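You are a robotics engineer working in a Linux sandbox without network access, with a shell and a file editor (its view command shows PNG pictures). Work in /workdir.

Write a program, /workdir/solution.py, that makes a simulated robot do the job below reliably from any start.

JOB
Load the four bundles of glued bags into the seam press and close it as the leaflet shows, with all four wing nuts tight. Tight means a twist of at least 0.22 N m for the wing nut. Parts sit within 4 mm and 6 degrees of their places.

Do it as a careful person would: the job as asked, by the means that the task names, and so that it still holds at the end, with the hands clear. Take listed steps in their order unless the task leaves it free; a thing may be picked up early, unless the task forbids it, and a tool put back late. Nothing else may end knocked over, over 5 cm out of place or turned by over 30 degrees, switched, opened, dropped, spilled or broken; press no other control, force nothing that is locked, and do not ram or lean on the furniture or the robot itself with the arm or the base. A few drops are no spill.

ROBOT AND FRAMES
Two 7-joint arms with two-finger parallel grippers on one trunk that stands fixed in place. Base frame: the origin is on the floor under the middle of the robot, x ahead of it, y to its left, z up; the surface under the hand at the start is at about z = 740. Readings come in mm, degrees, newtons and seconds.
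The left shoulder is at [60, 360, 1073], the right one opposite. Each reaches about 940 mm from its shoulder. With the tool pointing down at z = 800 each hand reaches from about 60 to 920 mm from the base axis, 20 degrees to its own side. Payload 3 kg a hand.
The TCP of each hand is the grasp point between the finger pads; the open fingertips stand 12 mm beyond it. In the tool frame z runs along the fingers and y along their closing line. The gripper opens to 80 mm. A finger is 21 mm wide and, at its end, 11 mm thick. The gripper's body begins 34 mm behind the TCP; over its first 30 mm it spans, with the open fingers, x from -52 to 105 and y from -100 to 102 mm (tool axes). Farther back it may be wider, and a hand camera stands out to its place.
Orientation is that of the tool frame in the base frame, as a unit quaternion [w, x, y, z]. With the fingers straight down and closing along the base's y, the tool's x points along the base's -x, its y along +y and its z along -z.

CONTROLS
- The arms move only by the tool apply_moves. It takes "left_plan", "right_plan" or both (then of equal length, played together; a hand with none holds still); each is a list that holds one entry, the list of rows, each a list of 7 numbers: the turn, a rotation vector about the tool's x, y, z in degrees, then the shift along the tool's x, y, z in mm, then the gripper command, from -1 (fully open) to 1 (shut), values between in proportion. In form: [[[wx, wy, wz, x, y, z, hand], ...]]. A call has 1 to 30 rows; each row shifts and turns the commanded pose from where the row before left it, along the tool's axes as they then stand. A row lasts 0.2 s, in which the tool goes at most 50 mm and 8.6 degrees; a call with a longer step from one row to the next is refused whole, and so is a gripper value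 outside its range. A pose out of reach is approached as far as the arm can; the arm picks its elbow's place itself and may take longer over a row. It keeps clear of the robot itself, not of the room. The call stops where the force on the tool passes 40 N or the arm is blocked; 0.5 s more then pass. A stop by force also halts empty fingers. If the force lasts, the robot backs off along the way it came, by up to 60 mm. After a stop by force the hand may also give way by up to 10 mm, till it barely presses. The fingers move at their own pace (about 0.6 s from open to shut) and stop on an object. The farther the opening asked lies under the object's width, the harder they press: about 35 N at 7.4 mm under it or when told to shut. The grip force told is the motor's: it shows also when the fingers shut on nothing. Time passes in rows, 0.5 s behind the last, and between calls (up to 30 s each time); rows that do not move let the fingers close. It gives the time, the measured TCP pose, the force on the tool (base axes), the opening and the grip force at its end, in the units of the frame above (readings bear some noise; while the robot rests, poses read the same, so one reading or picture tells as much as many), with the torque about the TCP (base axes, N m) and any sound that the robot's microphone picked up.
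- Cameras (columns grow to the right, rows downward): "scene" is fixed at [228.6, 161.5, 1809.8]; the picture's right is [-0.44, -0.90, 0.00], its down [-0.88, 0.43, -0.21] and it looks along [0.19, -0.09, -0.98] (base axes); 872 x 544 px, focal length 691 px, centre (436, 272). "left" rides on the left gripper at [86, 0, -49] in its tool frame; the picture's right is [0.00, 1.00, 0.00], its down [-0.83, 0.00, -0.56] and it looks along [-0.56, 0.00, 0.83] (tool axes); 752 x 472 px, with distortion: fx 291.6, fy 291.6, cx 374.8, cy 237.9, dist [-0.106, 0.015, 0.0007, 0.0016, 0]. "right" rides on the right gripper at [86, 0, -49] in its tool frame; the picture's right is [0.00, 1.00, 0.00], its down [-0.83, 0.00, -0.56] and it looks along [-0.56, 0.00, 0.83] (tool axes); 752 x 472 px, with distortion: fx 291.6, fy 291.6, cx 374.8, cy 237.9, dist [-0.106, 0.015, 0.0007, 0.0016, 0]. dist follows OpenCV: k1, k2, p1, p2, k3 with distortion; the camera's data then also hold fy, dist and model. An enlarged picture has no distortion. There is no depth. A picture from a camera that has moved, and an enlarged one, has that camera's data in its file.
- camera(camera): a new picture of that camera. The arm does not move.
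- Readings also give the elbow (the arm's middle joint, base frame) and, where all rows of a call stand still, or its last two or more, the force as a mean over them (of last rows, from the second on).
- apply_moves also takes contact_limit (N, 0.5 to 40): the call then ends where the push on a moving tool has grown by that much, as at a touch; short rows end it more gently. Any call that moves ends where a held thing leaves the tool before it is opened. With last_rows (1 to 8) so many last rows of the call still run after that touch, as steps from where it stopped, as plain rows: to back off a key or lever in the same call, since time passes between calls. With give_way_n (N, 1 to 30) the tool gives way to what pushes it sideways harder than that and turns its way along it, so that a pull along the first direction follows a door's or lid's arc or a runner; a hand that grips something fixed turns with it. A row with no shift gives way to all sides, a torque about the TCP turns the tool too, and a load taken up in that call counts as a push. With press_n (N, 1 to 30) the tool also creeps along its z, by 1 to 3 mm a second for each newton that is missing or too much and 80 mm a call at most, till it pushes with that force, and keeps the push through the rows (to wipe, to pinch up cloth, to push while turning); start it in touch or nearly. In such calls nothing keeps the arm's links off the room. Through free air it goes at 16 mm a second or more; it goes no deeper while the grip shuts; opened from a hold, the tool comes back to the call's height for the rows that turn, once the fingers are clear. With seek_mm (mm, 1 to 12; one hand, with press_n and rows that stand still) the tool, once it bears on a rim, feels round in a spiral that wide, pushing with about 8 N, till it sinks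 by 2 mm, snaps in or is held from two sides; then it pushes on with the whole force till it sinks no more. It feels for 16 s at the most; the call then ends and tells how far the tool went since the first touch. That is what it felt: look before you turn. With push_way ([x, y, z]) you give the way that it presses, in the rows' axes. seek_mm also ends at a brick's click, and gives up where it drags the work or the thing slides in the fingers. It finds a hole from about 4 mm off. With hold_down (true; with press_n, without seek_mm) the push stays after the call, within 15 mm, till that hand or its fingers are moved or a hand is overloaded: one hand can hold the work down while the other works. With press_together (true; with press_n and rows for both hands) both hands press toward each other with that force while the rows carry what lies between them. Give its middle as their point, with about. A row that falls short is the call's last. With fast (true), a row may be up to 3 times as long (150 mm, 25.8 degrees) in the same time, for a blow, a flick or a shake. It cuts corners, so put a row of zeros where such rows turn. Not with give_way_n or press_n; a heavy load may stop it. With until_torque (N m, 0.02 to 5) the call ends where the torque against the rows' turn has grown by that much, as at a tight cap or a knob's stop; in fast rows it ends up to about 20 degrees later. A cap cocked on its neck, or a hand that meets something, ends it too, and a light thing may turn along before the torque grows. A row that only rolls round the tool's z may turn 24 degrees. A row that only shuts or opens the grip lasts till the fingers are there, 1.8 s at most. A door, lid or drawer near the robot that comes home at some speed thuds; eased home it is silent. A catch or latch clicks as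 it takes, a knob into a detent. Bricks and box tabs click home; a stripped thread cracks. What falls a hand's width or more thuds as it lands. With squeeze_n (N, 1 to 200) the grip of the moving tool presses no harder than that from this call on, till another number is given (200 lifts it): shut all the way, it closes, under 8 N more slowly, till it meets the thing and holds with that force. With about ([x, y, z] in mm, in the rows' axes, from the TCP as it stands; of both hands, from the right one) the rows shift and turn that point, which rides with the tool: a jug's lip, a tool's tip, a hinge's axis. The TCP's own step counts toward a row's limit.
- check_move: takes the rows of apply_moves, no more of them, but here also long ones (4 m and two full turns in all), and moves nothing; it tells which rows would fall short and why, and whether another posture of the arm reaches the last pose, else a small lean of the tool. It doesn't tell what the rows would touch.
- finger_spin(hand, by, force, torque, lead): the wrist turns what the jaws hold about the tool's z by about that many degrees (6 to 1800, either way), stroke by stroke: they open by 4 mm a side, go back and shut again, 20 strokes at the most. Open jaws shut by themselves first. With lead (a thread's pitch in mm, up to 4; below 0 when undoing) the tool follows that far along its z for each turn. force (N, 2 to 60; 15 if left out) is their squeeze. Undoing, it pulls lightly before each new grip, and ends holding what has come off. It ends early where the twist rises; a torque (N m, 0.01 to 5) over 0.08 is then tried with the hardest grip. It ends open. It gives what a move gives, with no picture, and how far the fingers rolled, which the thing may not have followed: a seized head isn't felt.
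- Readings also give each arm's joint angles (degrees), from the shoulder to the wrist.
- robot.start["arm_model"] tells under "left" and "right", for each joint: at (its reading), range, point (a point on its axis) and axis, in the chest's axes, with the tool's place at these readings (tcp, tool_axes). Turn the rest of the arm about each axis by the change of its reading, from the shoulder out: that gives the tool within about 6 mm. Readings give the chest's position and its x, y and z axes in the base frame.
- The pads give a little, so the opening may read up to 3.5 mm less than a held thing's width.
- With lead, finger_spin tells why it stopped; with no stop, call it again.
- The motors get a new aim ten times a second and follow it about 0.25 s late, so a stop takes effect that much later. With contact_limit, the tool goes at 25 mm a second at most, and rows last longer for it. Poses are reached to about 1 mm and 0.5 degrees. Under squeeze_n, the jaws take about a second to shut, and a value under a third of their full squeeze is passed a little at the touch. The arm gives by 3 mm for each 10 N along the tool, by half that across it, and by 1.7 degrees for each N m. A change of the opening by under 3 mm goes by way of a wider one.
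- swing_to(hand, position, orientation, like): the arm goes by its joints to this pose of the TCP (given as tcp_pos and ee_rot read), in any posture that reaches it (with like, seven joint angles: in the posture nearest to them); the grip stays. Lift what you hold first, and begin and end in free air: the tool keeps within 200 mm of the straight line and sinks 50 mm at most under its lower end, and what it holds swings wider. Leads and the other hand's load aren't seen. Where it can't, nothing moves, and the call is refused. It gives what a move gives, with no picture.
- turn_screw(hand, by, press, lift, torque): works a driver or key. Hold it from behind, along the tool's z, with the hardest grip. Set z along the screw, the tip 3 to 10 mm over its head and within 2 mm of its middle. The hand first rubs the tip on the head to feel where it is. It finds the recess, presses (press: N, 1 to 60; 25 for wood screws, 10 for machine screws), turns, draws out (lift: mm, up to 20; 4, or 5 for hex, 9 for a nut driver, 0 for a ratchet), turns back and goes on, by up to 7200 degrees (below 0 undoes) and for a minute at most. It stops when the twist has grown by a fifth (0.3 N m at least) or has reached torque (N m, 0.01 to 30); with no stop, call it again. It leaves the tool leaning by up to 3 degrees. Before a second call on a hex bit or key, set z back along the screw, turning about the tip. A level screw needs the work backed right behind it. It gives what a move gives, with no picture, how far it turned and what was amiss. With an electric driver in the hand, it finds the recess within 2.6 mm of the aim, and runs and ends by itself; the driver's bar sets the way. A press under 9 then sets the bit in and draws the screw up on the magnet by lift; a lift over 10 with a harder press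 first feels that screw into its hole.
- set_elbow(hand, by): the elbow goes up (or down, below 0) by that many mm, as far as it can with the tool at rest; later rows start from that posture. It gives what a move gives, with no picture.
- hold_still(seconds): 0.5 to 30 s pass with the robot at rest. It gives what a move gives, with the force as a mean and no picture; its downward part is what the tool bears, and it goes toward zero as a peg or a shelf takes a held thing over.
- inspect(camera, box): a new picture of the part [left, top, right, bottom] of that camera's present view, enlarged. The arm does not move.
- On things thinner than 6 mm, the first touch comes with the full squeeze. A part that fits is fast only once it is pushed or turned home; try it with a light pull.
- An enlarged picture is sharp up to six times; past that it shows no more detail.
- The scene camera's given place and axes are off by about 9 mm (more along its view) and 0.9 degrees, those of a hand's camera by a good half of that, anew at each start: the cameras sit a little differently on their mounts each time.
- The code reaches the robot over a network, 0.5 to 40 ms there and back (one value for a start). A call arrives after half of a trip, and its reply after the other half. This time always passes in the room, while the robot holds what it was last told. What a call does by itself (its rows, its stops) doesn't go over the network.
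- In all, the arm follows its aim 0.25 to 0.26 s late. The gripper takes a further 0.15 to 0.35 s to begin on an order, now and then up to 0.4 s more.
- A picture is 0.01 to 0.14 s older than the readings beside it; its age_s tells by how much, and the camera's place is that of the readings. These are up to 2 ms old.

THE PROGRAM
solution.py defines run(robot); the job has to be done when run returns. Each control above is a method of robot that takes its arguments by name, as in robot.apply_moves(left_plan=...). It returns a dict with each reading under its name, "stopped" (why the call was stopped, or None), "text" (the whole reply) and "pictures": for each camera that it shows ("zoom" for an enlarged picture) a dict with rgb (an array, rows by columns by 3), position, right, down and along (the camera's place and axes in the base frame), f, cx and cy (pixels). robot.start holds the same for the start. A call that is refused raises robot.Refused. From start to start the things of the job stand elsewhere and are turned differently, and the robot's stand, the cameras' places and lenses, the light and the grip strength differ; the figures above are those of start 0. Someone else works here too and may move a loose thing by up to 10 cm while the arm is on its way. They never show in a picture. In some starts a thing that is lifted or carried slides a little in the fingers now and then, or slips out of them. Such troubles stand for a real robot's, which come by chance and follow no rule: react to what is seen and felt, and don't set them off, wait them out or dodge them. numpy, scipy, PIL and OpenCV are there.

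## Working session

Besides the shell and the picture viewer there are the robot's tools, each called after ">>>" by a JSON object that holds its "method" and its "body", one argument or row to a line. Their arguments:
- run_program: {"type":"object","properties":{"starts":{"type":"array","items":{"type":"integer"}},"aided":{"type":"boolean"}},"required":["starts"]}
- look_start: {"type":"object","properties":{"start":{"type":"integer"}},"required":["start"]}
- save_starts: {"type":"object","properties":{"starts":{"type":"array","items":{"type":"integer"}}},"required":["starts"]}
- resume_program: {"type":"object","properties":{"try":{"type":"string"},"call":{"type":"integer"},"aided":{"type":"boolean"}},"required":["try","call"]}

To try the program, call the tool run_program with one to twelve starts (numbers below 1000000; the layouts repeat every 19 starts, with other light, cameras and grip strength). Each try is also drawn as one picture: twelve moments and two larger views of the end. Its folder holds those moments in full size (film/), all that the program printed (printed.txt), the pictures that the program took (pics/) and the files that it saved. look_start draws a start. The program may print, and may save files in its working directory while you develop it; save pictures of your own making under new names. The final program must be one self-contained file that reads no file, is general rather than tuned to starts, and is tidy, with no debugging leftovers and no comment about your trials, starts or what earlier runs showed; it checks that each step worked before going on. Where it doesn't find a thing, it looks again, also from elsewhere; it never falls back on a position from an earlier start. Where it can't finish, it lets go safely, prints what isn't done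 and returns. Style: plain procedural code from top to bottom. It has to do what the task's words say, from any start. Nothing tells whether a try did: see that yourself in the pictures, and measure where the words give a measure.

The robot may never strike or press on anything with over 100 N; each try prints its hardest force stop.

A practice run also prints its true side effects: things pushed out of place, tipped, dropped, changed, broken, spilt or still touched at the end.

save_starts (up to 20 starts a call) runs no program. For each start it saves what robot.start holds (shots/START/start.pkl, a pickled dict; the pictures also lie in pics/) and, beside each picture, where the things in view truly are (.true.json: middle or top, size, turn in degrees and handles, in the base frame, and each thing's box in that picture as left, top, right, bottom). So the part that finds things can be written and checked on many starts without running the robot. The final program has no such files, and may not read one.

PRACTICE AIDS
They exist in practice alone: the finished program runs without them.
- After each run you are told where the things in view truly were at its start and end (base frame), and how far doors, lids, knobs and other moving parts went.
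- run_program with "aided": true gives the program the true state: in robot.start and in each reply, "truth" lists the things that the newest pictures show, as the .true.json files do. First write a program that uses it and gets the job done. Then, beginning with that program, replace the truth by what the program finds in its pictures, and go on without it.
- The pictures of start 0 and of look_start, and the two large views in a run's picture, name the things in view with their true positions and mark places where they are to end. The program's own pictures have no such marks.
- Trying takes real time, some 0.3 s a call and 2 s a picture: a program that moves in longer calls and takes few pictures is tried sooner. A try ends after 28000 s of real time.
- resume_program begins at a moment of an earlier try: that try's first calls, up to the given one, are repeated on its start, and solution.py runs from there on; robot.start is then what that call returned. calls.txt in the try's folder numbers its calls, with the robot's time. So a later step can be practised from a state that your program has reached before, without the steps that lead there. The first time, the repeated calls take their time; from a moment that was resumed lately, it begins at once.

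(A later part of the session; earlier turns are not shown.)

```bash
cd /workdir/dev; cat p3_find.py
```

```text
# ---------------------------------------------------------------- finding things

COUNT = {'bed': 1, 'leaflet': 1, 'top board': 1, 'middle board': 1, 'clamp bar': 2, 'bundle': 4, 'wing nut': 4, 'washer': 4}
SMALL = ('washer', 'wing nut')
BOARDS = ('bed', 'middle board', 'top board')
WIDE = ('leaflet', 'top board', 'middle board')
# How a part may lie after a fall: its turns about x and y.
TOPPLED = {'washer': [(90, 0), (25, 0)], 'wing nut': [(90, 18), (90, 0), (90, -18), (120, 0), (30, 0), (0, 30)]}
TILTED = list(product((-30, -15, 0, 15, 30), (-24, -12, 0, 12, 24)))
# Colour beside the table's, in logarithms: the least and the most of brightness, red over green and green over blue.
TINT = {'bed': [(-2, .02, -1), (2, 1, 1)], 'leaflet': [(-2, -1, -1), (2, 1, .1)],
        'top board': [(-2, -1, -1), (2, -.17, 1)], 'middle board': [(-2, -.03, -1), (2, .3, 1)],
        'bundle': [(.05, -1, -1), (2, 1, 1)], 'clamp bar': [(-2, -1, -1), (2, 1, -.02)],
        'wing nut': [(-2, -.12, .06), (2, .26, 2)], 'washer': [(-4, -.25, -1), (-.05, .05, .06)]}
WORKTOP = np.array([[160., -520], [880, 640]])
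BEHIND = 550
VIEWS = [('left', 560, 260, 1230), ('right', 560, -220, 1230), ('left', 470, 90, 1180), ('right', 440, -90, 1180),
         ('left', 640, 150, 1170), ('right', 640, -130, 1170)]


def bed():
    return state['things'][0]


def known():
    return [thing for thing in state['things'] if not thing['lost']]


def covers(but=None):
    return [(SHAPE[thing['name']], thing['pose']) for thing in known() if thing is not but]


def missing(name):
    return COUNT[name] - sum(thing['name'] == name for thing in known())


def shown(pic, name, pose, but=None):
    """The share of a thing in that pose that a picture can show."""
    points = put(pose, surface(name))
    seen = in_view(pic, points)
    for shape, other in covers(but):
        seen &= ~hidden(put(inv(other), points), put(inv(other), pic['camera'][:3, 3]), shape, -2)
    return seen.mean()


def grid(area, z, cell):
    x, y = np.meshgrid(*[np.arange(lo, hi, cell) for lo, hi in area.T], indexing='ij')
    return np.stack([x, y, np.full(x.shape, float(z))], 2)


def from_above(pic, image, points):
    """An image of the camera, laid out on a grid of points; and where the camera sees that grid."""
    uv = pixels(pic, put(inv(pic['camera']), points.reshape(-1, 3))).reshape(*points.shape[:2], 2)
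    few = points[::3, ::3]
    seen = in_view(pic, few.reshape(-1, 3)).reshape(few.shape[:2]).astype(np.uint8)
    return sample(image, uv), cv2.resize(seen, points.shape[1::-1], interpolation=cv2.INTER_NEAREST) > 0


def tints(rgb):
    return np.log(rgb + 10.) @ np.array([[0, 1, 0], [1, -1, 1], [0, 0, -1]])


def colour(pic, points):
    points = points[in_view(pic, points)]
    if not len(points):
        return np.full(3, np.nan)
    return tints(np.median(sample(pic['rgb'], pixels(pic, put(inv(pic['camera']), points))[None])[0], 0))


def has_colour(pic, name, pose):
    tint = colour(pic, put(pose, surface(name) * [.85, .85, 1])) - state['table colour']
    return (tint > TINT[name][0]).all() and (tint < TINT[name][1]).all()


def peaks(score, apart_by, count):
    found = np.argwhere(score == cv2.dilate(score, np.ones((apart_by, apart_by))))
    return found[np.argsort(-score[tuple(found.T)].astype(float))[:count]]


def edge_maps(pic, points):
    """How clearly an edge runs in each of eight directions, if what the picture shows lies on that grid."""
    image, seen = from_above(pic, soft(pic), points)
    gx, gy = cv2.Sobel(image, -1, 0, 1) / 8, cv2.Sobel(image, -1, 1, 0) / 8
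    xx, xy, yy = [np.einsum('ijk,ijk->ij', a, b) for a, b in ((gx, gx), (gx, gy), (gy, gy))]
    across = [np.sqrt(np.abs(xx * np.sin(a) ** 2 - xy * np.sin(2 * a) + yy * np.cos(a) ** 2)) for a in np.arange(8) * np.pi / 8]
    maps = [np.where(seen, np.maximum(across[k] - across[k - 4], 0) / (across[k] + .04), .2) for k in range(8)]
    return [(255 * cv2.GaussianBlur(m, (0, 0), .7)).astype(np.uint8) for m in maps]


def guesses(pic, area, cell, name, rests, count):
    """The likeliest poses of a thing in an area, by sliding and turning its outline over the picture's edges."""
    found, maps = [], {}
    margin = int(np.linalg.norm(surface(name), axis=1).max() / cell) + 2
    nx, ny = grid(area, 0, cell).shape[:2]
    for rest in rests:
        eye = put(inv(rest), [0, 0, 1e4])
        points, along = outline(SHAPE[name], eye, 1.5 * cell)
        seen = ~hidden(points, eye, SHAPE[name], -.2) & (np.abs(along @ rest[2, :3]) < .9) & (put(rest, points)[:, 2] < rest[2, 3] + 112)
        some = slice(None, None, 1 + seen.sum() // 130)
        points, along = put(rest, points[seen][some]), along[seen][some] @ rest[:3, :3].T
        heights = 2.5 * cell * np.rint(points[:, 2] / cell / 2.5)
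        for z in set(heights) - set(maps):
            maps[z] = edge_maps(pic, grid(area + cell * margin * np.array([[-1], [1]]), z, cell))
        step = np.degrees(2 * cell / np.linalg.norm(points[:, :2], axis=1).max())
        best, best_yaw = np.zeros((nx, ny), np.uint16), np.zeros((nx, ny))
        for yaw in np.arange(-20, 20, step) if name == 'leaflet' else np.arange(0, 360 if lean_of(rest) > 1 else 180, step):
            cells = np.rint(points @ turn('z', yaw).T / cell).astype(int) + margin
            ways = np.rint((np.degrees(np.arctan2(along[:, 1], along[:, 0])) + yaw) / 22.5).astype(int) % 8
            score = np.zeros((nx, ny), np.uint16)
            for (i, j, _), z, way in zip(cells, heights, ways):
                score += maps[z][way][i:i + nx, j:j + ny]
            best_yaw[score > best] = yaw
            best = np.maximum(best, score)
        found += [(best[i, j] / len(points), flat((*(area[0] + cell * np.array([i, j])), 0), best_yaw[i, j]) @ rest)
                  for i, j in peaks(best, 15, count)]
    return [pose for _, pose in sorted(found, key=lambda pair: -pair[0])[:count]]


def resting(name, z, about_x=0., about_y=0.):
    """The pose of a thing, leaning so, that has its middle over the origin and its lowest point at that height."""
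    R = turn('y', about_y) @ turn('x', about_x)
    points = surface(name) @ R.T
    return frame(np.r_[-(points.max(0) + points.min(0))[:2] / 2, z - points[:, 2].min()], R)


def middle(name, pose):
    return put(pose, (surface(name).min(0) + surface(name).max(0)) / 2)


def blobs(pic, area, name, count):
    """Where a picture shows spots of a small part's size and colour: their places on the table or on other things."""
    points = grid(area, TABLE + 10, 1.5)
    image, seen = from_above(pic, pic['rgb'], points)
    light, red, yellow = np.moveaxis(tints(cv2.GaussianBlur(image, (0, 0), 1)) - state['table colour'], 2, 0).astype(np.float32)
    brass = yellow - 2 * np.abs(red - .08)
    black = -light / 2 - 2 * np.maximum(np.abs(red + .1) - .12, 0) - np.maximum(yellow, 0)
    like = cv2.GaussianBlur(np.clip(brass, 0, .6) if name == 'wing nut' else np.clip(black, -.2, .6), (0, 0), 3)
    padded = np.pad(like, 17, 'edge')
    rim = [padded[i:i + len(like), j:j + len(like.T)] for i, j, _ in np.rint(ring_points(np.full(3, 17), 17, 9)[0]).astype(int)]
    bump = like - cv2.GaussianBlur(like, (0, 0), 8)
    score = np.where(seen & (bump == cv2.dilate(bump, np.ones((7, 7)))), like - np.sort(rim, 0)[-4], 0)
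    tops, eye, found = obstacles(known(), pic['camera'], None, np.inf), pic['camera'][:3, 3], []
    for i, j in peaks(score, 15, count):
        ray = points[i, j] + np.arange(120, -1, -2)[:, None] * (eye - points[i, j]) / (eye[2] - TABLE - 10)
        floor = np.array([tops[near, 2].max(initial=TABLE) for near in cKDTree(tops[:, :2]).query_ball_point(ray[:, :2], 4)])
        k = np.argmax(ray[:, 2] <= floor + 10.01)
        if score[i, j] > .05:
            found.append(np.r_[ray[k, :2], floor[k]])
    return found


def taken(name, pose):
    """Whether a thing in that pose would lie where a known thing is."""
    for thing in known():
        solid = surface(thing['name'])
        inside = put(inv(thing['pose']) @ pose, surface(name) * [.8, .8, 0])
        top = SHAPE[thing['name']][0][2][2] if thing['name'] not in SMALL else solid[:, 2].max()
        if ((inside > np.r_[solid.min(0)[:2], -300]) & (inside < np.r_[solid.max(0)[:2], top - 3])).all(1).mean() > .2:
            return True
    return False


def best_fit(pic, name, poses, sigma):
    fits = [fit(pic, SHAPE[name], pose, sigma, covers()) for pose in poses]
    log('    spot', name, [round(float(q), 2) for _, q in fits], max(fits, key=lambda pair: pair[1])[0][:3, 3], lean_of(max(fits, key=lambda pair: pair[1])[0]))  # DEV
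    return max(fits, key=lambda pair: pair[1])


def around(point, reach):
    return point[:2] + reach * np.array([[-1.], [1]])


def enlarged(pic, name, pose):
    return look(pic['hand'], middle(name, pose), 170 if name in SMALL else 3 * np.ptp(surface(name)[:, :2]))


def believable(pic, name, pose, quality):
    """Whether a fit is a thing of that kind; it takes more where a closer look has shown none before."""
    refuted = any(apart(pose, old) < 15 and not on_table(pose) for old in state['refuted'])
    least = .88 if refuted else .68 if name in SMALL else .85 if name == 'leaflet' else .78
    return quality > least and shown(pic, name, pose) > .6 and has_colour(pic, name, pose) and not taken(name, pose)


def note(name, pose):
    """Enter a thing that was found, in the place of the nearest lost one of its kind."""
    lost = [thing for thing in state['things'] if thing['name'] == name and thing['lost']]
    if not lost:
        lost = [dict(name=name, pose=pose, loaded=name == 'bed')]
        state['things'] += lost
    min(lost, key=lambda thing: apart(thing['pose'], pose)).update(pose=pose if name == 'leaflet' else lying(pose), lost=False)


def spot_small(pic, area, name):
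    """Likely poses of washers or nuts in a picture, each fitted in an enlarged one."""
    tries = missing(name) + 3
    for point in blobs(pic, area, name, 12):
        upright = shifted(resting(name, 0), point)
        if tries and not taken(name, upright):
            tries -= 1
            zoom = enlarged(pic, name, upright)
            pose, quality = best_fit(zoom, name, guesses(zoom, around(point, 14), .6, name, [resting(name, point[2])], 2), [1, 1, 1.5, 1.5, 1.5, 1.5])
            if quality < .75 and state['started']:
                rests = [resting(name, point[2], *lean) for lean in TOPPLED[name]]
                pose, quality = best_fit(zoom, name, [pose] + guesses(zoom, around(point, 14), .6, name, rests, 5), [1, 1, 1.5, 6, 6, 6])
            yield pose, quality


def spot_large(pic, area, name, fallen):
    """Likely poses of a larger thing that lies flat on the table or, if it has fallen, on other things."""
    tries = missing(name) + 2
    heights = TABLE + np.arange(0, 115 if fallen else 1, 14)
    rests = [frame((0, 0, z), turn('y', -60 * (name == 'leaflet'))) for z in heights]
    for pose in guesses(pic, area, 2.5, name, rests, 12 * len(rests)):
        if tries and not taken(name, pose) and has_colour(pic, name, pose):
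            tries -= 1
            zoom = enlarged(pic, name, pose)
            pose, quality = best_fit(zoom, name, [pose], [3, 3, 4, 1, 1, 2])
            if fallen and quality < .85:
                rests = [resting(name, z, *lean) for z in heights for lean in TILTED]
                pose, quality = best_fit(zoom, name, [pose] + guesses(zoom, around(middle(name, pose), 40), 2.5, name, rests, 6), [3, 3, 6, 5, 4, 2])
            yield pose, quality


def spot(pic, name, doubtful, near=None):
    """Note the missing things of a kind that a picture shows; those not flat on the table go to the doubtful."""
    points = grid(WORKTOP if near is None else around(near, 150), TABLE, 10).reshape(-1, 3)
    points = points[in_view(pic, points) & (points[:, 0] > (BEHIND if name == 'leaflet' else 0)), :2]
    if len(points) < 200 or not missing(name):
        return
    area = np.array([points.min(0), points.max(0)])
    for pose, quality in spot_small(pic, area, name) if name in SMALL else spot_large(pic, area, name, near is not None):
        if believable(pic, name, pose, quality):
            note(name, pose) if on_table(pose) or name in ('bed', 'leaflet') else doubtful.append((quality, name, pose))
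        if not missing(name):
            break


def lying(pose):
    return level(pose) if lean_of(pose) < 2.5 and pose[2, 2] > 0 else pose


def move_press(board, pose):
    """Move the press, with all that is in it, so that one of its boards has that pose."""
    change = level(pose) @ inv(board['pose'])
    change[2, 3] = np.clip(bed()['pose'][2, 3] + change[2, 3], TABLE - 3, TABLE + 3) - bed()['pose'][2, 3]
    for thing in state['things']:
        if thing['loaded']:
            thing['pose'] = level(change @ thing['pose'])


def rise(hand, z=TABLE + 210):
    if tool(hand)[2, 3] < z - 10:
        go(hand, up(tool(hand), z - tool(hand)[2, 3]))


def park(hand, work=(0, 0)):
    """Take a hand aside, clear of where the other one is to work, to where its camera watches the press."""
    p = np.array([690 if work[0] < 480 and work[1] * SIDE[hand] > 130 else 560, 340 * SIDE[hand], 1230])
    x, y, _ = (bed()['pose'][:3, 3] if state['things'] else [0, 0, 0]) - p
    if np.linalg.norm(tool(hand)[:3, 3] - p) > 20:
        rise(hand)
        swing(hand, tool_at(p, np.degrees(np.arctan2(y, x))))


def overview(hand, *point):
    if apart(tool(OTHER[hand]), frame(point)) < 420 or tool(OTHER[hand])[2, 3] < 1150:
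        park(OTHER[hand])
    rise(hand)
    swing(hand, tool_at(point, 0, 20))
    pic = look(hand)
    state['table colour'] = colour(pic, grid(np.array([[260, -400], [760, 500]]), TABLE, 10).reshape(-1, 3))
    return pic


def is_board(thing):
    return thing['loaded'] and thing['name'] in BOARDS


def top_board():
    """The uppermost board that is in the press so far."""
    return max(filter(is_board, state['things']), key=lambda thing: thing['pose'][2, 3])


def fit_press(pic, sigma, more=()):
    """The bed's pose in a picture, from the bed and the boards, bars and washers on it taken as one body."""
    shape, others = [], list(more)
    for thing in known():
        if thing['loaded'] and thing['name'] not in ('bundle', 'wing nut'):
            shape += placed(SHAPE[thing['name']], inv(bed()['pose']) @ thing['pose'])
        else:
            others.append((SHAPE[thing['name']], thing['pose']))
    pose, quality = fit_well(pic, shape, bed()['pose'], sigma, others)
    log('    press', pic['hand'], untwist(inv(bed()['pose']) @ pose), quality)  # DEV
    return pose, quality


def find_press(pic):
    """Find the press anew; tells whether the picture shows it."""
    old, board = bed()['pose'], top_board()
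    height = board['pose'][2, 3] - old[2, 3]
    for again in (False, True):
        for pose in guesses(pic, around(old[:3, 3], 130), 2.5, board['name'], [flat((0, 0, old[2, 3] + height), 0)], 3) if again else [old]:
            move_press(bed(), flat((*pose[:2, 3], old[2, 3]), nearest(yaw_of(pose), yaw_of(old), 180)))
            pose, quality = fit_press(look(pic['hand'], put(bed()['pose'], [0, 0, 50]), 420), [3, 3, 1.5, .3, .3, 1.5])
            move_press(bed(), pose if quality > .7 else old)
            if quality > .7:
                return True
    return False


def check_places(pics):
    """Measure the loose things anew; one that these pictures should show and don't is lost."""
    for thing in state['things']:
        name = thing['name']
        pic = max(pics[-1:] if name in WIDE else pics, key=lambda pic: round(shown(pic, name, thing['pose'], thing), 1))
        if not thing['loaded'] and name != 'leaflet' and shown(pic, name, thing['pose'], thing) > .75:
            thing['lost'] = True
            pose, quality = fit(pic, SHAPE[name], thing['pose'], [1.5, 1.5, 1, .3, .3, 1], covers())
            if quality < .8:
                pose, quality = best_fit(enlarged(pic, name, thing['pose']), name, [thing['pose']], [2, 2, 1.5, 1, 1, 2])
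            if believable(pic, name, pose, quality) and on_table(pose) == on_table(thing['pose']):
                thing.update(pose=lying(pose), lost=False)


def survey():
    """Find the press and all loose things, from one place after the other till none is missing."""
    press_found, doubtful = False, []
    for k, (hand, x, y, z) in enumerate(VIEWS):
        wide = overview(hand, x, y, z)
        press_found = press_found or find_press(wide)
        pics = [look(hand, [near, y + 25 * SIDE[hand], TABLE], 760) for near in (x - 180, x + 100)] + [wide]
        check_places(pics)
        for _, name, pose in sorted(doubtful, key=lambda doubt: -doubt[0]):
            if missing(name) and not taken(name, pose) and shown(wide, name, pose) > .6:
                pose, quality = best_fit(enlarged(wide, name, pose), name, [pose], [3, 3, 3, 3, 3, 3])
                if believable(wide, name, pose, quality):
                    note(name, pose)
        for name in COUNT:
            for pic in pics[-1:] if name in WIDE else pics[:-1]:
                spot(pic, name, doubtful)
        for thing in state['things']:
            if thing['lost'] and thing['name'] not in SMALL:
                spot(look(hand, thing['pose'][:3, 3], 650), thing['name'], doubtful, thing['pose'][:3, 3])
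        log('  survey', hand, {name: missing(name) for name in COUNT if missing(name)}, len(doubtful))  # DEV
        if k and press_found and not any(map(missing, COUNT)):
            break


def calibrate(hand):
    """Find how a hand's camera sits on its mount, from five views of the bed; tells whether they agree."""
    park(OTHER[hand])
    centre, views = put(bed()['pose'], [0, 0, 45]), []
    for yaw, tilt in ((0, 30), (-20, 0), (-85, 0), (-150, 0), (-75, 25)):
        swing(hand, aimed_at(centre, 330, yaw * SIDE[hand], tilt, -6))
        pic = look(hand, centre, 400)
        poses = [flat(pose[:3, 3], nearest(yaw_of(pose), yaw_of(bed()['pose']), 180))
                 for pose in [bed()['pose']] + guesses(pic, around(centre, 50), 2.5, 'bed', [frame((0, 0, TABLE))], 2)]
        pose, quality = max((fit(pic, SHAPE['bed'], pose, [6, 6, 8, .7, .7, 1.5]) for pose in poses), key=lambda pair: pair[1])
        told = frame(pic['position'], np.array([pic['right'], pic['down'], pic['along']]).T)
        log('    cal', untwist(inv(bed()['pose']) @ pose), quality)  # DEV
        if quality > .7:
            views.append((pic['tool'] @ twist(untwist(inv(pic['tool']) @ told @ inv(MOUNT)) / 2), inv(pic['camera']) @ pose))
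    if len(views) < 4:
        return False

    def miss(x):
        errors = [untwist(inv(G) @ flat(x[6:9], x[9]) @ inv(C) @ inv(MOUNT @ twist(x[:6]))) for G, C in views]
        return np.r_[np.ravel(errors / np.array([.5, .5, .5, .1, .1, .1])), x[:3] / 4, x[3:6] / .5, x[8] - TABLE]
    x = least_squares(miss, np.r_[np.zeros(6), bed()['pose'][:3, 3], yaw_of(bed()['pose'])], loss='soft_l1', f_scale=2).x
    log('mount', hand, x, np.sqrt(np.mean(miss(x) ** 2)))  # DEV
    state['mount'][hand] = MOUNT @ twist(x[:6])
    move_press(bed(), flat(x[6:9], x[9]))
    return np.mean(miss(x) ** 2) < 16


def find_bed():
    """Look for the empty press bed from one place after the other; tells whether it was found."""
    state['things'] = []
    for view in 2 * VIEWS:
        if missing('bed'):
            spot(overview(*view), 'bed', [])
    return not missing('bed')


def get_ready():
    """Measure both cameras on the press bed, and find all the parts; tells whether that worked."""
    if state['things']: return True  # DEV
    for hand in SIDE:
        rise(hand, TABLE + 330)
    if not any(find_bed() and all(map(calibrate, SIDE)) for _ in range(3)):
        return False
    survey()
    state['started'] = True
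    state['table'] = cv2.convexHull(obstacles(state['things'], np.eye(4), None, np.inf)[:, :2].astype(np.float32))
    return True
```

```bash
cd /workdir/dev; sed -n 1,330p p5_job.py
```

```text
# ---------------------------------------------------------------- picking and placing

CARRY = 135
PITCH, THREAD_TOP, NUT_SEAT = 1.25, 106.3, 99
SWING = 112
# The grips on a nut that is on its stud: width between the fingers, height of the fingertips, turn of the hand.
ACROSS_TIPS, ON_HUB = (42, 9, 90), (16.6, 4, 0)
CLEAR_OF_WINGS = 52
HOPS = [(0, 0)] + [(r * np.cos(a), r * np.sin(a)) for r, n in ((1, 6), (2, 12)) for a in np.arange(n) * 2 * np.pi / n]


class Setback(Exception):
    """A step went wrong in a way that a new look and another try may mend."""


def refit(pic, thing, sigma, more=(), but=None):
    """The pose of a thing in a picture, where the other things and more shapes may hide parts of it."""
    sigma = np.array(sigma, float)
    if thing['name'] == 'washer':
        sigma[5] = .01
    pose, quality = fit_well(pic, SHAPE[thing['name']], thing['pose'], sigma, covers(but or thing) + list(more))
    log('    fit', pic['hand'], thing['name'], untwist(inv(thing['pose']) @ pose), quality)  # DEV
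    return pose, quality


def hand_shape(hand):
    return [(HAND + finger_shape(reading(hand, 'opening')), tool(hand))]


def close_look(hand, part):
    return look(hand, middle(part['name'], part['pose']), 170) if part['name'] in SMALL else look(hand)


def back(G, distance):
    return G @ frame((0, 0, -distance))


def refresh_press(pic):
    pose, quality = fit_press(pic, [3, 3, 1, .2, .2, 1])
    if quality > .75 and in_view(pic, put(bed()['pose'], surface('bed'))).mean() > .5:
        move_press(bed(), pose)


def refresh_neighbours(pic, part):
    """Measure anew the press and the loose things round a part, so that the gaps between them are known."""
    for thing in [bed()] + loose_parts():
        points = put(thing['pose'], surface(thing['name']))
        distance = np.linalg.norm(points[:, :2] - part['pose'][:2, 3], axis=1).min()
        if thing is bed() and distance < 130:
            refresh_press(pic)
        elif thing is not part and distance < 70:
            pose, quality = refit(pic, thing, [3, 3, 1, .2, .2, 1])
            if quality > .75 and in_view(pic, points).mean() > .5:
                thing['pose'] = lying(pose)


def sight(hand, part, sigma, pic=None):
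    pose, quality = refit(pic or close_look(hand, part), part, sigma)
    if quality < .62:
        state['refuted'].append(part['pose'])
        raise Setback('is not where it was seen')
    part['pose'] = lying(pose)


def hover(way):
    hand, G = way['hand'], back(grip_pose(way), 120)
    way['tried'] = grip_pose(way)
    park(OTHER[hand], G[:2, 3])
    rise(hand)
    swing(hand, up(G, 80))
    state['grip'][hand] = 1 - way['opening'] / 40
    go(hand, G)
    if np.linalg.norm((tool(hand) - G)[:3, 3]) > 15:
        raise Setback('is out of reach for this grip')


def close_in(way):
    """Bring the open fingers down round a part, guided by the hand's camera."""
    hand, part = way['hand'], way['part']
    blocked = glide(hand, back(grip_pose(way), 26), pace=.12, limit=8)
    if not blocked:
        sight(hand, part, [1, 1, 1, 1, 1, 1] if toppled(part) else [1.3, 1.3, .6, .1, .1, 1])
        G = grip_pose(way)
        touched = glide(hand, back(G, 21), G, pace=.08, limit=6)
        blocked = (inv(tool(hand)) @ G)[2, 3] > (2.5 if touched else 5)
    if blocked:
        log('  blocked', untwist(inv(tool(hand)) @ grip_pose(way)), ft(hand))  # DEV
        raise Setback('could not be reached: the hand was stopped')
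    if toppled(part) and part['name'] == 'wing nut':
        glide(hand, up(tool(hand), -2.5), pace=.01, limit=1.5)
        log('  ground', tool(hand)[2, 3] - grip_pose(way)[2, 3], ft(hand))  # DEV


def reach(way):
    """Put the open fingers round a loose part; tells whether there was room for the hand."""
    hand, part = way['hand'], way['part']
    log('FETCH', part['name'], hand, part['pose'][:3, 3], 'rel', way['rel'][:3, 3], wrist(hand, grip_pose(way)), lean_of(way['rel']), 'open', way['opening'], 'cost', way['cost'])  # DEV
    hover(way)
    pic = look(hand)
    refresh_neighbours(pic, part)
    sight(hand, part, [4, 4, 4, 2, 2, 2] if toppled(part) else [4, 4, 1.5, .3, .3, 3], None if part['name'] in SMALL else pic)
    gap = room(grip_pose(way), way['width'], obstacles(state['things'], part['pose'], part))
    log('  gap', gap)  # DEV
    if gap < ROOM - 1:
        state['failed'].append(grip_pose(way))
        return False
    state['grip'][hand] = 1 - (way['width'] + np.clip(gap, ROOM, 10)) / 40
    close_in(way)
    return True


def grip(way):
    opening = open_to(way['hand'], 0)
    log('  opening', opening, ft(way['hand']))  # DEV
    if not way['width'] - 4 < opening < way['width'] + 2:
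        raise Setback('was not gripped')
    way.update(held=inv(grip_pose(way)) @ way['part']['pose'], origin=tool(way['hand']), ground=footing(way['part']))


def fetch(way):
    """Grip a part and lift it; tells whether there was room for the hand."""
    hand, part = way['hand'], way['part']
    if not reach(way):
        return False
    grip(way)
    out = back(tool(hand), 25)
    carry(way, out, up(out, max(TABLE + CARRY - part['pose'][2, 3] - 22, 40)))
    return True


def holding(way):
    return 'origin' in way and state['grip'][way['hand']] > .9 and reading(way['hand'], 'opening') > way['width'] - 4


def check_hold(way):
    way['part']['pose'] = tool(way['hand']) @ way['held']
    if not holding(way):
        raise Setback('slipped out of the fingers')


def carry(way, *goals):
    stopped = go(way['hand'], *goals, pace=.6)['stopped']
    check_hold(way)
    if stopped:
        raise Setback('met something on its way')


def measure_hold(way, pic=None):
    """See how the part sits between the fingers."""
    part = way['part']
    check_hold(way)
    pic = pic or close_look(way['hand'], part)
    across = np.abs(way['held'][1, :3]) if part['name'] != 'washer' else np.zeros(3)
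    sigma = np.r_[2 - 1.6 * across, .5 + 1.5 * across] if part['name'] != 'washer' else np.array([1.5, 1.5, 2, 1.5, 1.5, .01])
    pose, quality = max((fit_well(pic, SHAPE[part['name']], part['pose'], sigma * [1, 1, 1, k, k, k]) for k in (.5, 3)), key=lambda pair: pair[1])
    log('    in hand', untwist(inv(part['pose']) @ pose), quality)  # DEV
    if quality < .55:
        raise Setback('has shifted in the fingers')
    way['held'], part['pose'] = inv(pic['tool']) @ pose, pose


def lower(way, depth, limit=4, **options):
    """Lower a held part that far, or till a second touch confirms the first; gives the way that is left."""
    hand = way['hand']
    z = tool(hand)[2, 3] - depth
    for _ in range(2):
        touched = glide(hand, up(tool(hand), z - tool(hand)[2, 3]), pace=.07, limit=limit, **options)
        check_hold(way)
        if not touched:
            break
    log('  left', tool(hand)[2, 3] - z)  # DEV
    return tool(hand)[2, 3] - z


def over(way, place, height):
    """The tool's pose that holds the part over a place in the press, its underside that high above the bed's."""
    return bed()['pose'] @ up(place, height - place[2, 3]) @ way['spin'] @ inv(way['held'])


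def let_go(way, gap=5):
    hand = way['hand']
    state['grip'][hand] = 1 - (way['width'] + gap) / 40
    glide(hand, back(tool(hand), 1))
    open_to(hand, way['width'] + gap)
    glide(hand, back(tool(hand), 30), pace=.2)


def set_down(way, G):
    """Take a held part to the table, where the tool's pose G puts it; the hand travels upright."""
    hand, body = way['hand'], put(way['held'], surface(way['part']['name']))
    ends = [tool(hand), back(G, 25)]
    path = [ends[0], *[tool_at(T[:3, 3], tool_yaw(hand, T)) for T in ends], ends[1]]
    high = max(tool(hand)[2, 3], TABLE + CARRY - min((body @ T[2, :3]).min() for T in path))
    carry(way, *[up(T, high - T[2, 3]) for T in path], up(back(G, 25), 4), back(up(G, 8), 8))
    lower(way, 22)
    let_go(way)


def shift(way):
    """Take a part to another spot on the table, and look how a toppled one has come to lie."""
    part, was_toppled = way['part'], toppled(way['part'])
    log('SHIFT to', way['goal'][:3, 3], lean_of(way['goal']), 'part lean', np.degrees(np.arccos(min(1, (way['goal'] @ way['held'])[2, 2]))))  # DEV
    if fetch(way):
        set_down(way, way['goal'])
        part['pose'] = flat(np.r_[part['pose'][:2, 3], TABLE], yaw_of(part['pose']))
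        if was_toppled:
            survey()


def seat(way, place, **options):
    """Lower a part onto what lies under its place, and let go."""
    check_hold(way)
    if lower(way, way['part']['pose'][2, 3] - bed()['pose'][2, 3] - place[2, 3] + 5, **options) > 9.5:
        raise Setback('does not go down to its place')
    let_go(way)


def lay_bundle(way, place):
    hand = way['hand']
    carry(way, over(way, place, CARRY))
    carry(way, over(way, place, place[2, 3] + 28))
    pic = look(hand)
    measure_hold(way, pic)
    under = top_board()
    pose, quality = refit(pic, under, [2, 2, 1, .1, .1, .4])
    if quality < .6:
        raise Setback('was not put in: the press is not where it was seen')
    move_press(under, pose)
    glide(hand, over(way, place, place[2, 3] + 20), pace=.1)
    seat(way, place)


def thread_on(way, place, hop):
    """Lower a part onto its studs, trying a little to each side where it meets their tops."""
    hand = way['hand']
    glide(hand, over(way, place, STUD_TOP + 4), pace=.15)
    top, last = tool(hand)[2, 3] - 4, np.zeros(2)
    for offset in hop * np.array(HOPS):
        if (offset != last).any():
            glide(hand, shifted(tool(hand), np.r_[offset - last, 3]), pace=.1)
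        last = offset
        touched = glide(hand, up(tool(hand), top - 8 - tool(hand)[2, 3]), pace=.04, limit=3)
        log('  hop', offset, touched, tool(hand)[2, 3] - top, ft(hand))  # DEV
        check_hold(way)
        if not touched or tool(hand)[2, 3] < top - 4:
            return seat(way, place, limit=5, give_way=2)
    raise Setback('does not go onto the studs')


def lay_board(way, place):
    """The other hand's camera, which stays at rest, sees first the press and then the board held over it."""
    hand, part = way['hand'], way['part']
    pic = look(OTHER[hand], put(bed()['pose'], [0, 0, 55]), 380)
    seen_bed, bed_quality = fit_press(pic, [3, 3, 1, .2, .2, .5], hand_shape(hand))
    carry(way, over(way, place, CARRY))
    measure_hold(way)
    carry(way, over(way, place, STUD_TOP + 12))
    pic = look(OTHER[hand], put(bed()['pose'], [0, 0, STUD_TOP + 15]), 340)
    seen_part, part_quality = refit(pic, part, [3, 3, 1, .3, .3, .5], hand_shape(hand))
    if min(bed_quality, part_quality) < .7:
        raise Setback('was not put in: the press is not where it was seen')
    move_press(bed(), level(part['pose']) @ inv(level(seen_part)) @ level(seen_bed))
    thread_on(way, place, 1.6)


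def lay_bar(way, place):
    hand = way['hand']
    outward = 35 * np.sign(place[0, 3]) * bed()['pose'][:3, 0]
    carry(way, shifted(over(way, place, CARRY), outward))
    carry(way, shifted(over(way, place, STUD_TOP + 15), outward))
    pic = look(hand)
    measure_hold(way, pic)
    studs = [piece for b in (-1, 1) for piece in stud(place[0, 3], STUD_Y * b, place[2, 3])]
    pose, quality = fit(pic, studs, bed()['pose'], [2, 2, 1, .1, .1, .3], covers(bed()))
    log('    studs', untwist(inv(bed()['pose']) @ pose), quality)  # DEV
    if quality < .55:
        raise Setback('was not put in: the studs are not where they were seen')
    move_press(bed(), pose)
    glide(hand, over(way, place, STUD_TOP + 8), pace=.2)
    thread_on(way, place, 1.5)


def aim_at_stud(way, place):
    """Bring a washer or nut close over its stud, guided by a picture that shows both."""
    hand, part = way['hand'], way['part']
    measure_hold(way)
    carry(way, over(way, place, CARRY + 15))
    pose, press_quality = fit_press(look(hand), [3, 3, 1, .1, .1, .5])
    if press_quality > .7:
        move_press(bed(), pose)
    glide(hand, over(way, place, STUD_TOP + 15), pace=.2)
    check_hold(way)
    foot = bed()['pose'] @ flat((*place[:2, 3], 0), 0)
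    pic = look(hand, put(foot, [0, 0, STUD_TOP + 5]), 130)
    measure_hold(way, pic)
    seen, quality = fit_well(pic, stud(0, 0, place[2, 3] + 1), foot, [2, 2, 1, .03, .03, .01], [(SHAPE[part['name']], part['pose'])])
    log('    stud', tool(hand)[:3, :3].T @ (seen - foot)[:3, 3], quality)  # DEV
    if quality > .58:
        move_press(bed(), shifted(bed()['pose'], put(seen, [0, 0, STUD_TOP]) - put(foot, [0, 0, STUD_TOP])))
    elif press_quality < .7:
        raise Setback('was not put in: the stud is not where it was seen')
    glide(hand, over(way, place, STUD_TOP + 4), pace=.15)


def seek(way):
    """Feel round for the stud, and push the part onto it."""
    play(way['hand'], [np.zeros(6)] * 5, press_n=8, seek_mm=4)
    check_hold(way)


def lay_washer(way, place):
    hand = way['hand']
    aim_at_stud(way, place)
    top = tool(hand)[2, 3] - 4
    if glide(hand, up(tool(hand), -12), pace=.04, limit=3):
        log('  touch', tool(hand)[2, 3] - top)  # DEV
        seek(way)
    if tool(hand)[2, 3] > top - 5:
        raise Setback('does not go onto its stud')
    seat(way, place, limit=5, give_way=2)


def roll(hand, degrees, step, axis=(0, 0, 1), **options):
    """Turn the tool clockwise, as seen from above, in rows of that many degrees.

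    Gives how far it turned, and whether it was stopped.
    """
    n, before = int(abs(degrees) / step) + 1, wrist(hand, tool(hand))
```

```bash
cd /workdir/dev; sed -n 331,640p p5_job.py
```

```text
    reply = play(hand, [np.r_[np.multiply(axis, degrees / n), 0, 0, 0]] * n + [np.zeros(6)] * 2, **options)
    return before - wrist(hand, tool(hand)), bool(reply['stopped'])


def face(way, kind):
    """Choose, of the two grips of that kind on a nut, the one that leaves the wrist a long turn."""
    width, tip, spin = kind
    rels = [flat((0, 0, 0), spin + half) @ tool_at((0, 0, tip + TIP), 0) for half in (0, 180)]
    way.update(width=width, opening=width + 10, rel=min(rels, key=lambda rel: abs(wrist(way['hand'], way['part']['pose'] @ rel) - 25)))


def screw(way, most, step, torque):
    """With the open fingers round a nut, turn it down in half turns; gives the angle at which the twist rose, if it did."""
    hand, nut = way['hand'], way['part']
    start, turned = nut['pose'], 0
    while True:
        opening = open_to(hand, 0)
        if not way['width'] - 4 < opening < way['width'] + 7:
            raise Setback('was not gripped')
        angle, stopped = roll(hand, min(wrist(hand, tool(hand)) + SWING, most - turned), step, until_torque=torque, give_way_n=30)
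        turned += angle
        nut['pose'] = up(start, -turned / 360 * PITCH) @ flat((0, 0, 0), -turned)
        off = (grip_pose(way) - tool(hand))[:3, 3]
        log('  stroke', off, turned, stopped, ft(hand), opening, reading(hand, 'opening'))  # DEV
        if stopped or turned > most - 20:
            let_go(way, CLEAR_OF_WINGS - way['width'])
            return turned if stopped else None
        open_to(hand, CLEAR_OF_WINGS)
        play(hand, [np.r_[0, 0, 0, .7 * off @ tool(hand)[:3, :3]]] + [[0, 0, -22.5, 0, 0, 0]] * 8 + [np.zeros(6)] * 2, give_way_n=30)


def over_washer(nut):
    return nut['pose'][2, 3] - bed()['pose'][2, 3] - NUT_SEAT


def run_down(way):
    """Spin a nut that has just taken the thread down to a little over its washer, so that the boards stay level."""
    hand, nut = way['hand'], way['part']
    open_to(hand, CLEAR_OF_WINGS)
    face(way, ACROSS_TIPS)
    glide(hand, grip_pose(way), pace=1)
    screw(way, (over_washer(nut) - .5) / PITCH * 360, 23, .15)


def start_thread(way):
    """Turn a nut on the top of its stud, and try with a light pull whether the thread has taken."""
    hand, nut = way['hand'], way['part']
    seek(way)
    turning = dict(axis=-way['held'][:3, 2], about=way['held'][:3, 3].tolist())
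    angle, jammed = roll(hand, wrist(hand, tool(hand)) + SWING, 8, press_n=4, until_torque=.15, **turning)
    check_hold(way)
    pose = level(nut['pose'])
    log('  turned', angle, over_washer(nut), ft(hand))  # DEV
    if jammed:
        roll(hand, -angle - 10, 8, give_way_n=30, **turning)
        raise Setback('went onto its stud crooked')
    if pose[2, 3] > bed()['pose'][2, 3] + STUD_TOP + 1 or not glide(hand, up(tool(hand), 6), pace=.03, limit=7):
        raise Setback('did not take the thread')
    pose[2, 3] = bed()['pose'][2, 3] + THREAD_TOP - angle / 360 * PITCH
    nut.update(pose=pose, loaded=True)
    attempt(run_down, dict(part=nut, hand=hand))


def lay_nut(way, place):
    hand = way['hand']
    way['spin'] = way['spin'] @ flat((0, 0, 0), SWING - wrist(hand, over(way, place, STUD_TOP)))
    aim_at_stud(way, place)
    top = tool(hand)[2, 3] - 4  # DEV
    if not glide(hand, up(tool(hand), -12), pace=.03, limit=3):
        raise Setback('missed its stud')
    log('  touch', tool(hand)[2, 3] - top, ft(hand))  # DEV
    start_thread(way)


def sits(name, pose, place):
    """Whether a part in that pose lies flat at a place in the press; one that is down on its studs can't be far off."""
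    off = inv(bed()['pose'] @ place) @ pose
    askew = 0 if name in SMALL else abs(nearest(yaw_of(off), 0, 180))
    return (np.linalg.norm(off[:2, 3]) < (3.6 if name == 'bundle' else 8) and abs(off[2, 3]) < 3.6
            and lean_of(off) < (1.2 if name in STACK else 5) and askew < 4)


def check_seat(hand, part, place):
    """Look from above whether a part lies at its place."""
    name, before, under = part['name'], part['pose'], top_board()
    go(hand, up(tool(hand), max(TABLE + place[2, 3] + 80, TABLE + 165) - tool(hand)[2, 3]))
    part['pose'] = bed()['pose'] @ place
    pic = close_look(hand, part)
    if name == 'bundle':
        pose, quality = refit(pic, under, [2, 2, 1, .1, .1, .5])
        if quality > .7:
            move_press(under, pose)
    pose, quality = refit(pic, part, [2, 2, 2, 1, 1, 1])
    part['loaded'] = quality > .6 and sits(name, pose, place)
    part['pose'] = bed()['pose'] @ place if part['loaded'] else pose if quality > .6 else before
    if part['loaded'] and is_board(part):
        refresh_press(pic)
    return part['loaded']


def put_back(way):
    """Set a held part down where it was taken or, if that was not on the table, on a free spot."""
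    hand, part = way['hand'], way['part']
    if glide(hand, up(tool(hand), max(TABLE + CARRY - part['pose'][2, 3], 1)), pace=.1, limit=15, give_way=4):
        raise Setback('is stuck')
    free = None if on_table(way['ground']) else way_to_shift(settable([way]), state['things'], easy_to_take)
    set_down(way, free['goal'] if free else way['origin'])


def release(way):
    """Let go of what the hand still holds: on the table if it can be taken there, else on what lies under it."""
    hand = way['hand']
    try:
        if holding(way):
            put_back(way)
    except (Setback, state['robot'].Refused):
        if holding(way):
            glide(hand, up(tool(hand), TABLE + TIP - tool(hand)[2, 3]), pace=.07, limit=4)
    open_to(hand, max(way['width'] + 5, reading(hand, 'opening')))
    go(hand, back(tool(hand), 30), pace=.4)


def attempt(action, way, *arguments):
    """Do something with a part; if that goes wrong, empty the hand and look at everything anew."""
    part = way['part']
    try:
        return action(way, *arguments)
    except Setback as trouble:
        print(f"The {part['name']} {trouble}; looking again.")
    except state['robot'].Refused as refusal:
        print(f"A move for the {part['name']} was refused ({refusal}); looking again.")
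    state['setbacks'] = state.get('setbacks', 0) + 1  # DEV
    state['failed'] += [way['tried']] if 'tried' in way else []
    release(way)
    if state['setbacks'] > MAX_SETBACKS: raise KeyboardInterrupt  # DEV
    part['lost'] = not part['loaded']
    survey()
    return False


def easy_to_take(part, things, most=3):
    """Whether a part can be picked with ease from among these things when its turn comes."""
    if part['name'] not in STACK:
        things = [thing for thing in things if thing['name'] not in STACK]
        things += [dict(name=name, pose=bed()['pose'] @ place) for name, place, _ in STEPS if name in STACK]
    return any(way['cost'] < most for way in ways_to_pick(part, things))


def move_aside(parts, works=easy_to_take):
    """Take the first of these parts that a hand can get at to a better spot; tells whether there was one."""
    for part in parts:
        way = way_to_better(part, state['things'], works)
        if way:
            attempt(shift, way)
            return True
    return False


def clear_round_press():
    """Move aside the small parts that the hands could not get at once the press stands loaded."""
    for _ in range(12):
        if not move_aside(part for part in loose_parts() if part['name'] not in STACK and not easy_to_take(part, state['things'], 6)):
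            break


def choose_first_pocket():
    """Turn the bed's frame so that the first bundle goes in on the side away from the nearest clamp bar."""
    if 'step' in state: return  # DEV
    sides = [(inv(bed()['pose']) @ part['pose'])[1, 3] for part in loose_parts() if part['name'] == 'clamp bar']
    if min(sides, key=abs, default=0) > 0:
        bed()['pose'] = bed()['pose'] @ flat((0, 0, 0), 180)


def loaded(name):
    return [thing for thing in state['things'] if thing['loaded'] and thing['name'] == name]


def loose_parts():
    return [thing for thing in known() if not thing['loaded'] and thing['name'] != 'leaflet']


def put_in(way, place, lay):
    hand, part = way['hand'], way['part']
    if apart(part['pose'], bed()['pose'] @ place) < 6:
        if part['name'] == 'wing nut' and lean_of(part['pose']) < 10 and reach(way):
            grip(way)
            start_thread(way)
            return True
        hover(way)
        if check_seat(hand, part, place @ way['spin']):
            return True
    if not fetch(way):
        return False
    lay(way, place)
    if not part['loaded'] and not check_seat(hand, part, place @ way['spin']):
        raise Setback('does not lie at its place')
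    return True


def load(name, place, lay):
    """Put a part of that kind at a place in the press; parts that have fallen onto something are seen to first."""
    def best_way(parts, things, most=20):
        ways = [way_to_load(part, bed()['pose'] @ place, things) for part in parts if part['name'] == name]
        return min((way for way in ways if way and way['cost'] < most), key=lambda way: way['cost'], default=None)

    for tries in range(14):
        astray = [part for part in loose_parts() if not on_table(footing(part))] if tries < 8 else []
        way = best_way(astray, state['things'])
        if not way and move_aside(astray):
            continue
        way = way or best_way(loose_parts(), state['things'])
        if way:
            if attempt(put_in, way, place, lay):
                return True
        elif not move_aside([part for part in loose_parts() if part['name'] == name], lambda moved, others: best_way([moved], others, 8)):
            survey()
    return False


# ---------------------------------------------------------------- tightening

TIGHT = .4
# How far the fingers turn on a nut's hub before they bear on its wings, and a little more.
PLAY, LITTLE = 30, 12


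def tighten(way):
    """Turn a nut with its wings borne by the fingers; tells whether it held against the twist at once."""
    hand, nut = way['hand'], way['part']
    face(way, ON_HUB)
    log('TIGHTEN', hand, nut['pose'][:3, 3], wrist(hand, grip_pose(way)))  # DEV
    hover(way)
    refresh_press(look(hand))
    pic, p = close_look(hand, nut), nut['pose'][:3, 3]
    poses = guesses(pic, around(p, 7), .6, 'wing nut', [resting('wing nut', p[2])], 2) + [nut['pose']]
    pose, quality = max((refit(pic, dict(nut, pose=pose), [1.5, 1.5, .7, .3, .3, 4], but=nut) for pose in poses), key=lambda pair: pair[1])
    if quality < .62:
        raise Setback('is not seen on its stud')
    nut['pose'] = level(pose)
    face(way, ON_HUB)
    go(hand, back(grip_pose(way), 70))
    close_in(way)
    turned = screw(way, 400, 1.5, TIGHT)
    nut['pose'] = nut['pose'] @ flat((0, 0, 0), PLAY)
    return turned is not None and turned < PLAY + LITTLE and over_washer(nut) < 3.5


def tighten_all(nuts):
    """Tighten the nuts crosswise, round after round, till none of them gives any more."""
    for rounds in range(8):
        checkpoint(16 + rounds)  # DEV
        for nut in nuts:
            hand = min(SIDE, key=lambda hand: abs(radius(hand, nut['pose'][:3, 3]) - 530))
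            nut['tight'] = attempt(tighten, dict(part=nut, hand=hand))
        if all(nut['tight'] for nut in nuts):
            break


STACK = ('bundle', 'middle board', 'top board')
STEPS = ([('bundle', flat((0, POCKET_Y * side, 24), 0), lay_bundle) for side in (1, -1)]
         + [('middle board', flat((0, 0, 42), 0), lay_board)]
         + [('bundle', flat((0, POCKET_Y * side, 48), 0), lay_bundle) for side in (1, -1)]
         + [('top board', flat((0, 0, 66), 0), lay_board)]
         + [('clamp bar', flat((STUD_X * end, 0, 78), 90), lay_bar) for end in (1, -1)]
         + [('washer', flat((STUD_X * a, STUD_Y * b, 90), 0), lay_washer) for a, b in CORNERS]
         + [('wing nut', flat((STUD_X * a, STUD_Y * b, NUT_SEAT), 0), lay_nut) for a, b in CORNERS])


def do_job():
    """Go through the leaflet's steps, as far as they can be done."""
    if not get_ready():
        return
    choose_first_pocket()
    for k, (name, place, lay) in enumerate(STEPS):
        if k < state.get('step', 0): continue  # DEV
        checkpoint(k)  # DEV
        if k < 3:
            clear_round_press()
        if not load(name, place, lay):
            return
    tighten_all([min(loaded('wing nut'), key=lambda nut: apart(nut['pose'], bed()['pose'] @ place)) for _, place, _ in STEPS[-4:]])


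def report():
    """Print what is not done."""
    left = {name: COUNT[name] - len(loaded(name)) for name, _, _ in STEPS}
    undone = [f'{count} x {name} to put in' for name, count in left.items() if count]
    loose = sum(not nut.get('tight') for nut in loaded('wing nut')) + left['wing nut']
    undone += [f'{loose} x wing nut to tighten'] if loose else []
    print('Not done: ' + ', '.join(undone) + '.' if undone else 'The press is loaded and closed, and all four wing nuts are tight.')


def run(robot):
    begin(robot)
    restore()  # DEV
    try:
        do_job()
        for hand in SIDE:
            park(hand)
    except robot.Refused as refusal:
        print('The robot refused a call:', refusal)
    except KeyboardInterrupt:  # DEV
        print('ABORT')  # DEV
    finally:  # DEV
        dump()  # DEV
    report()
```

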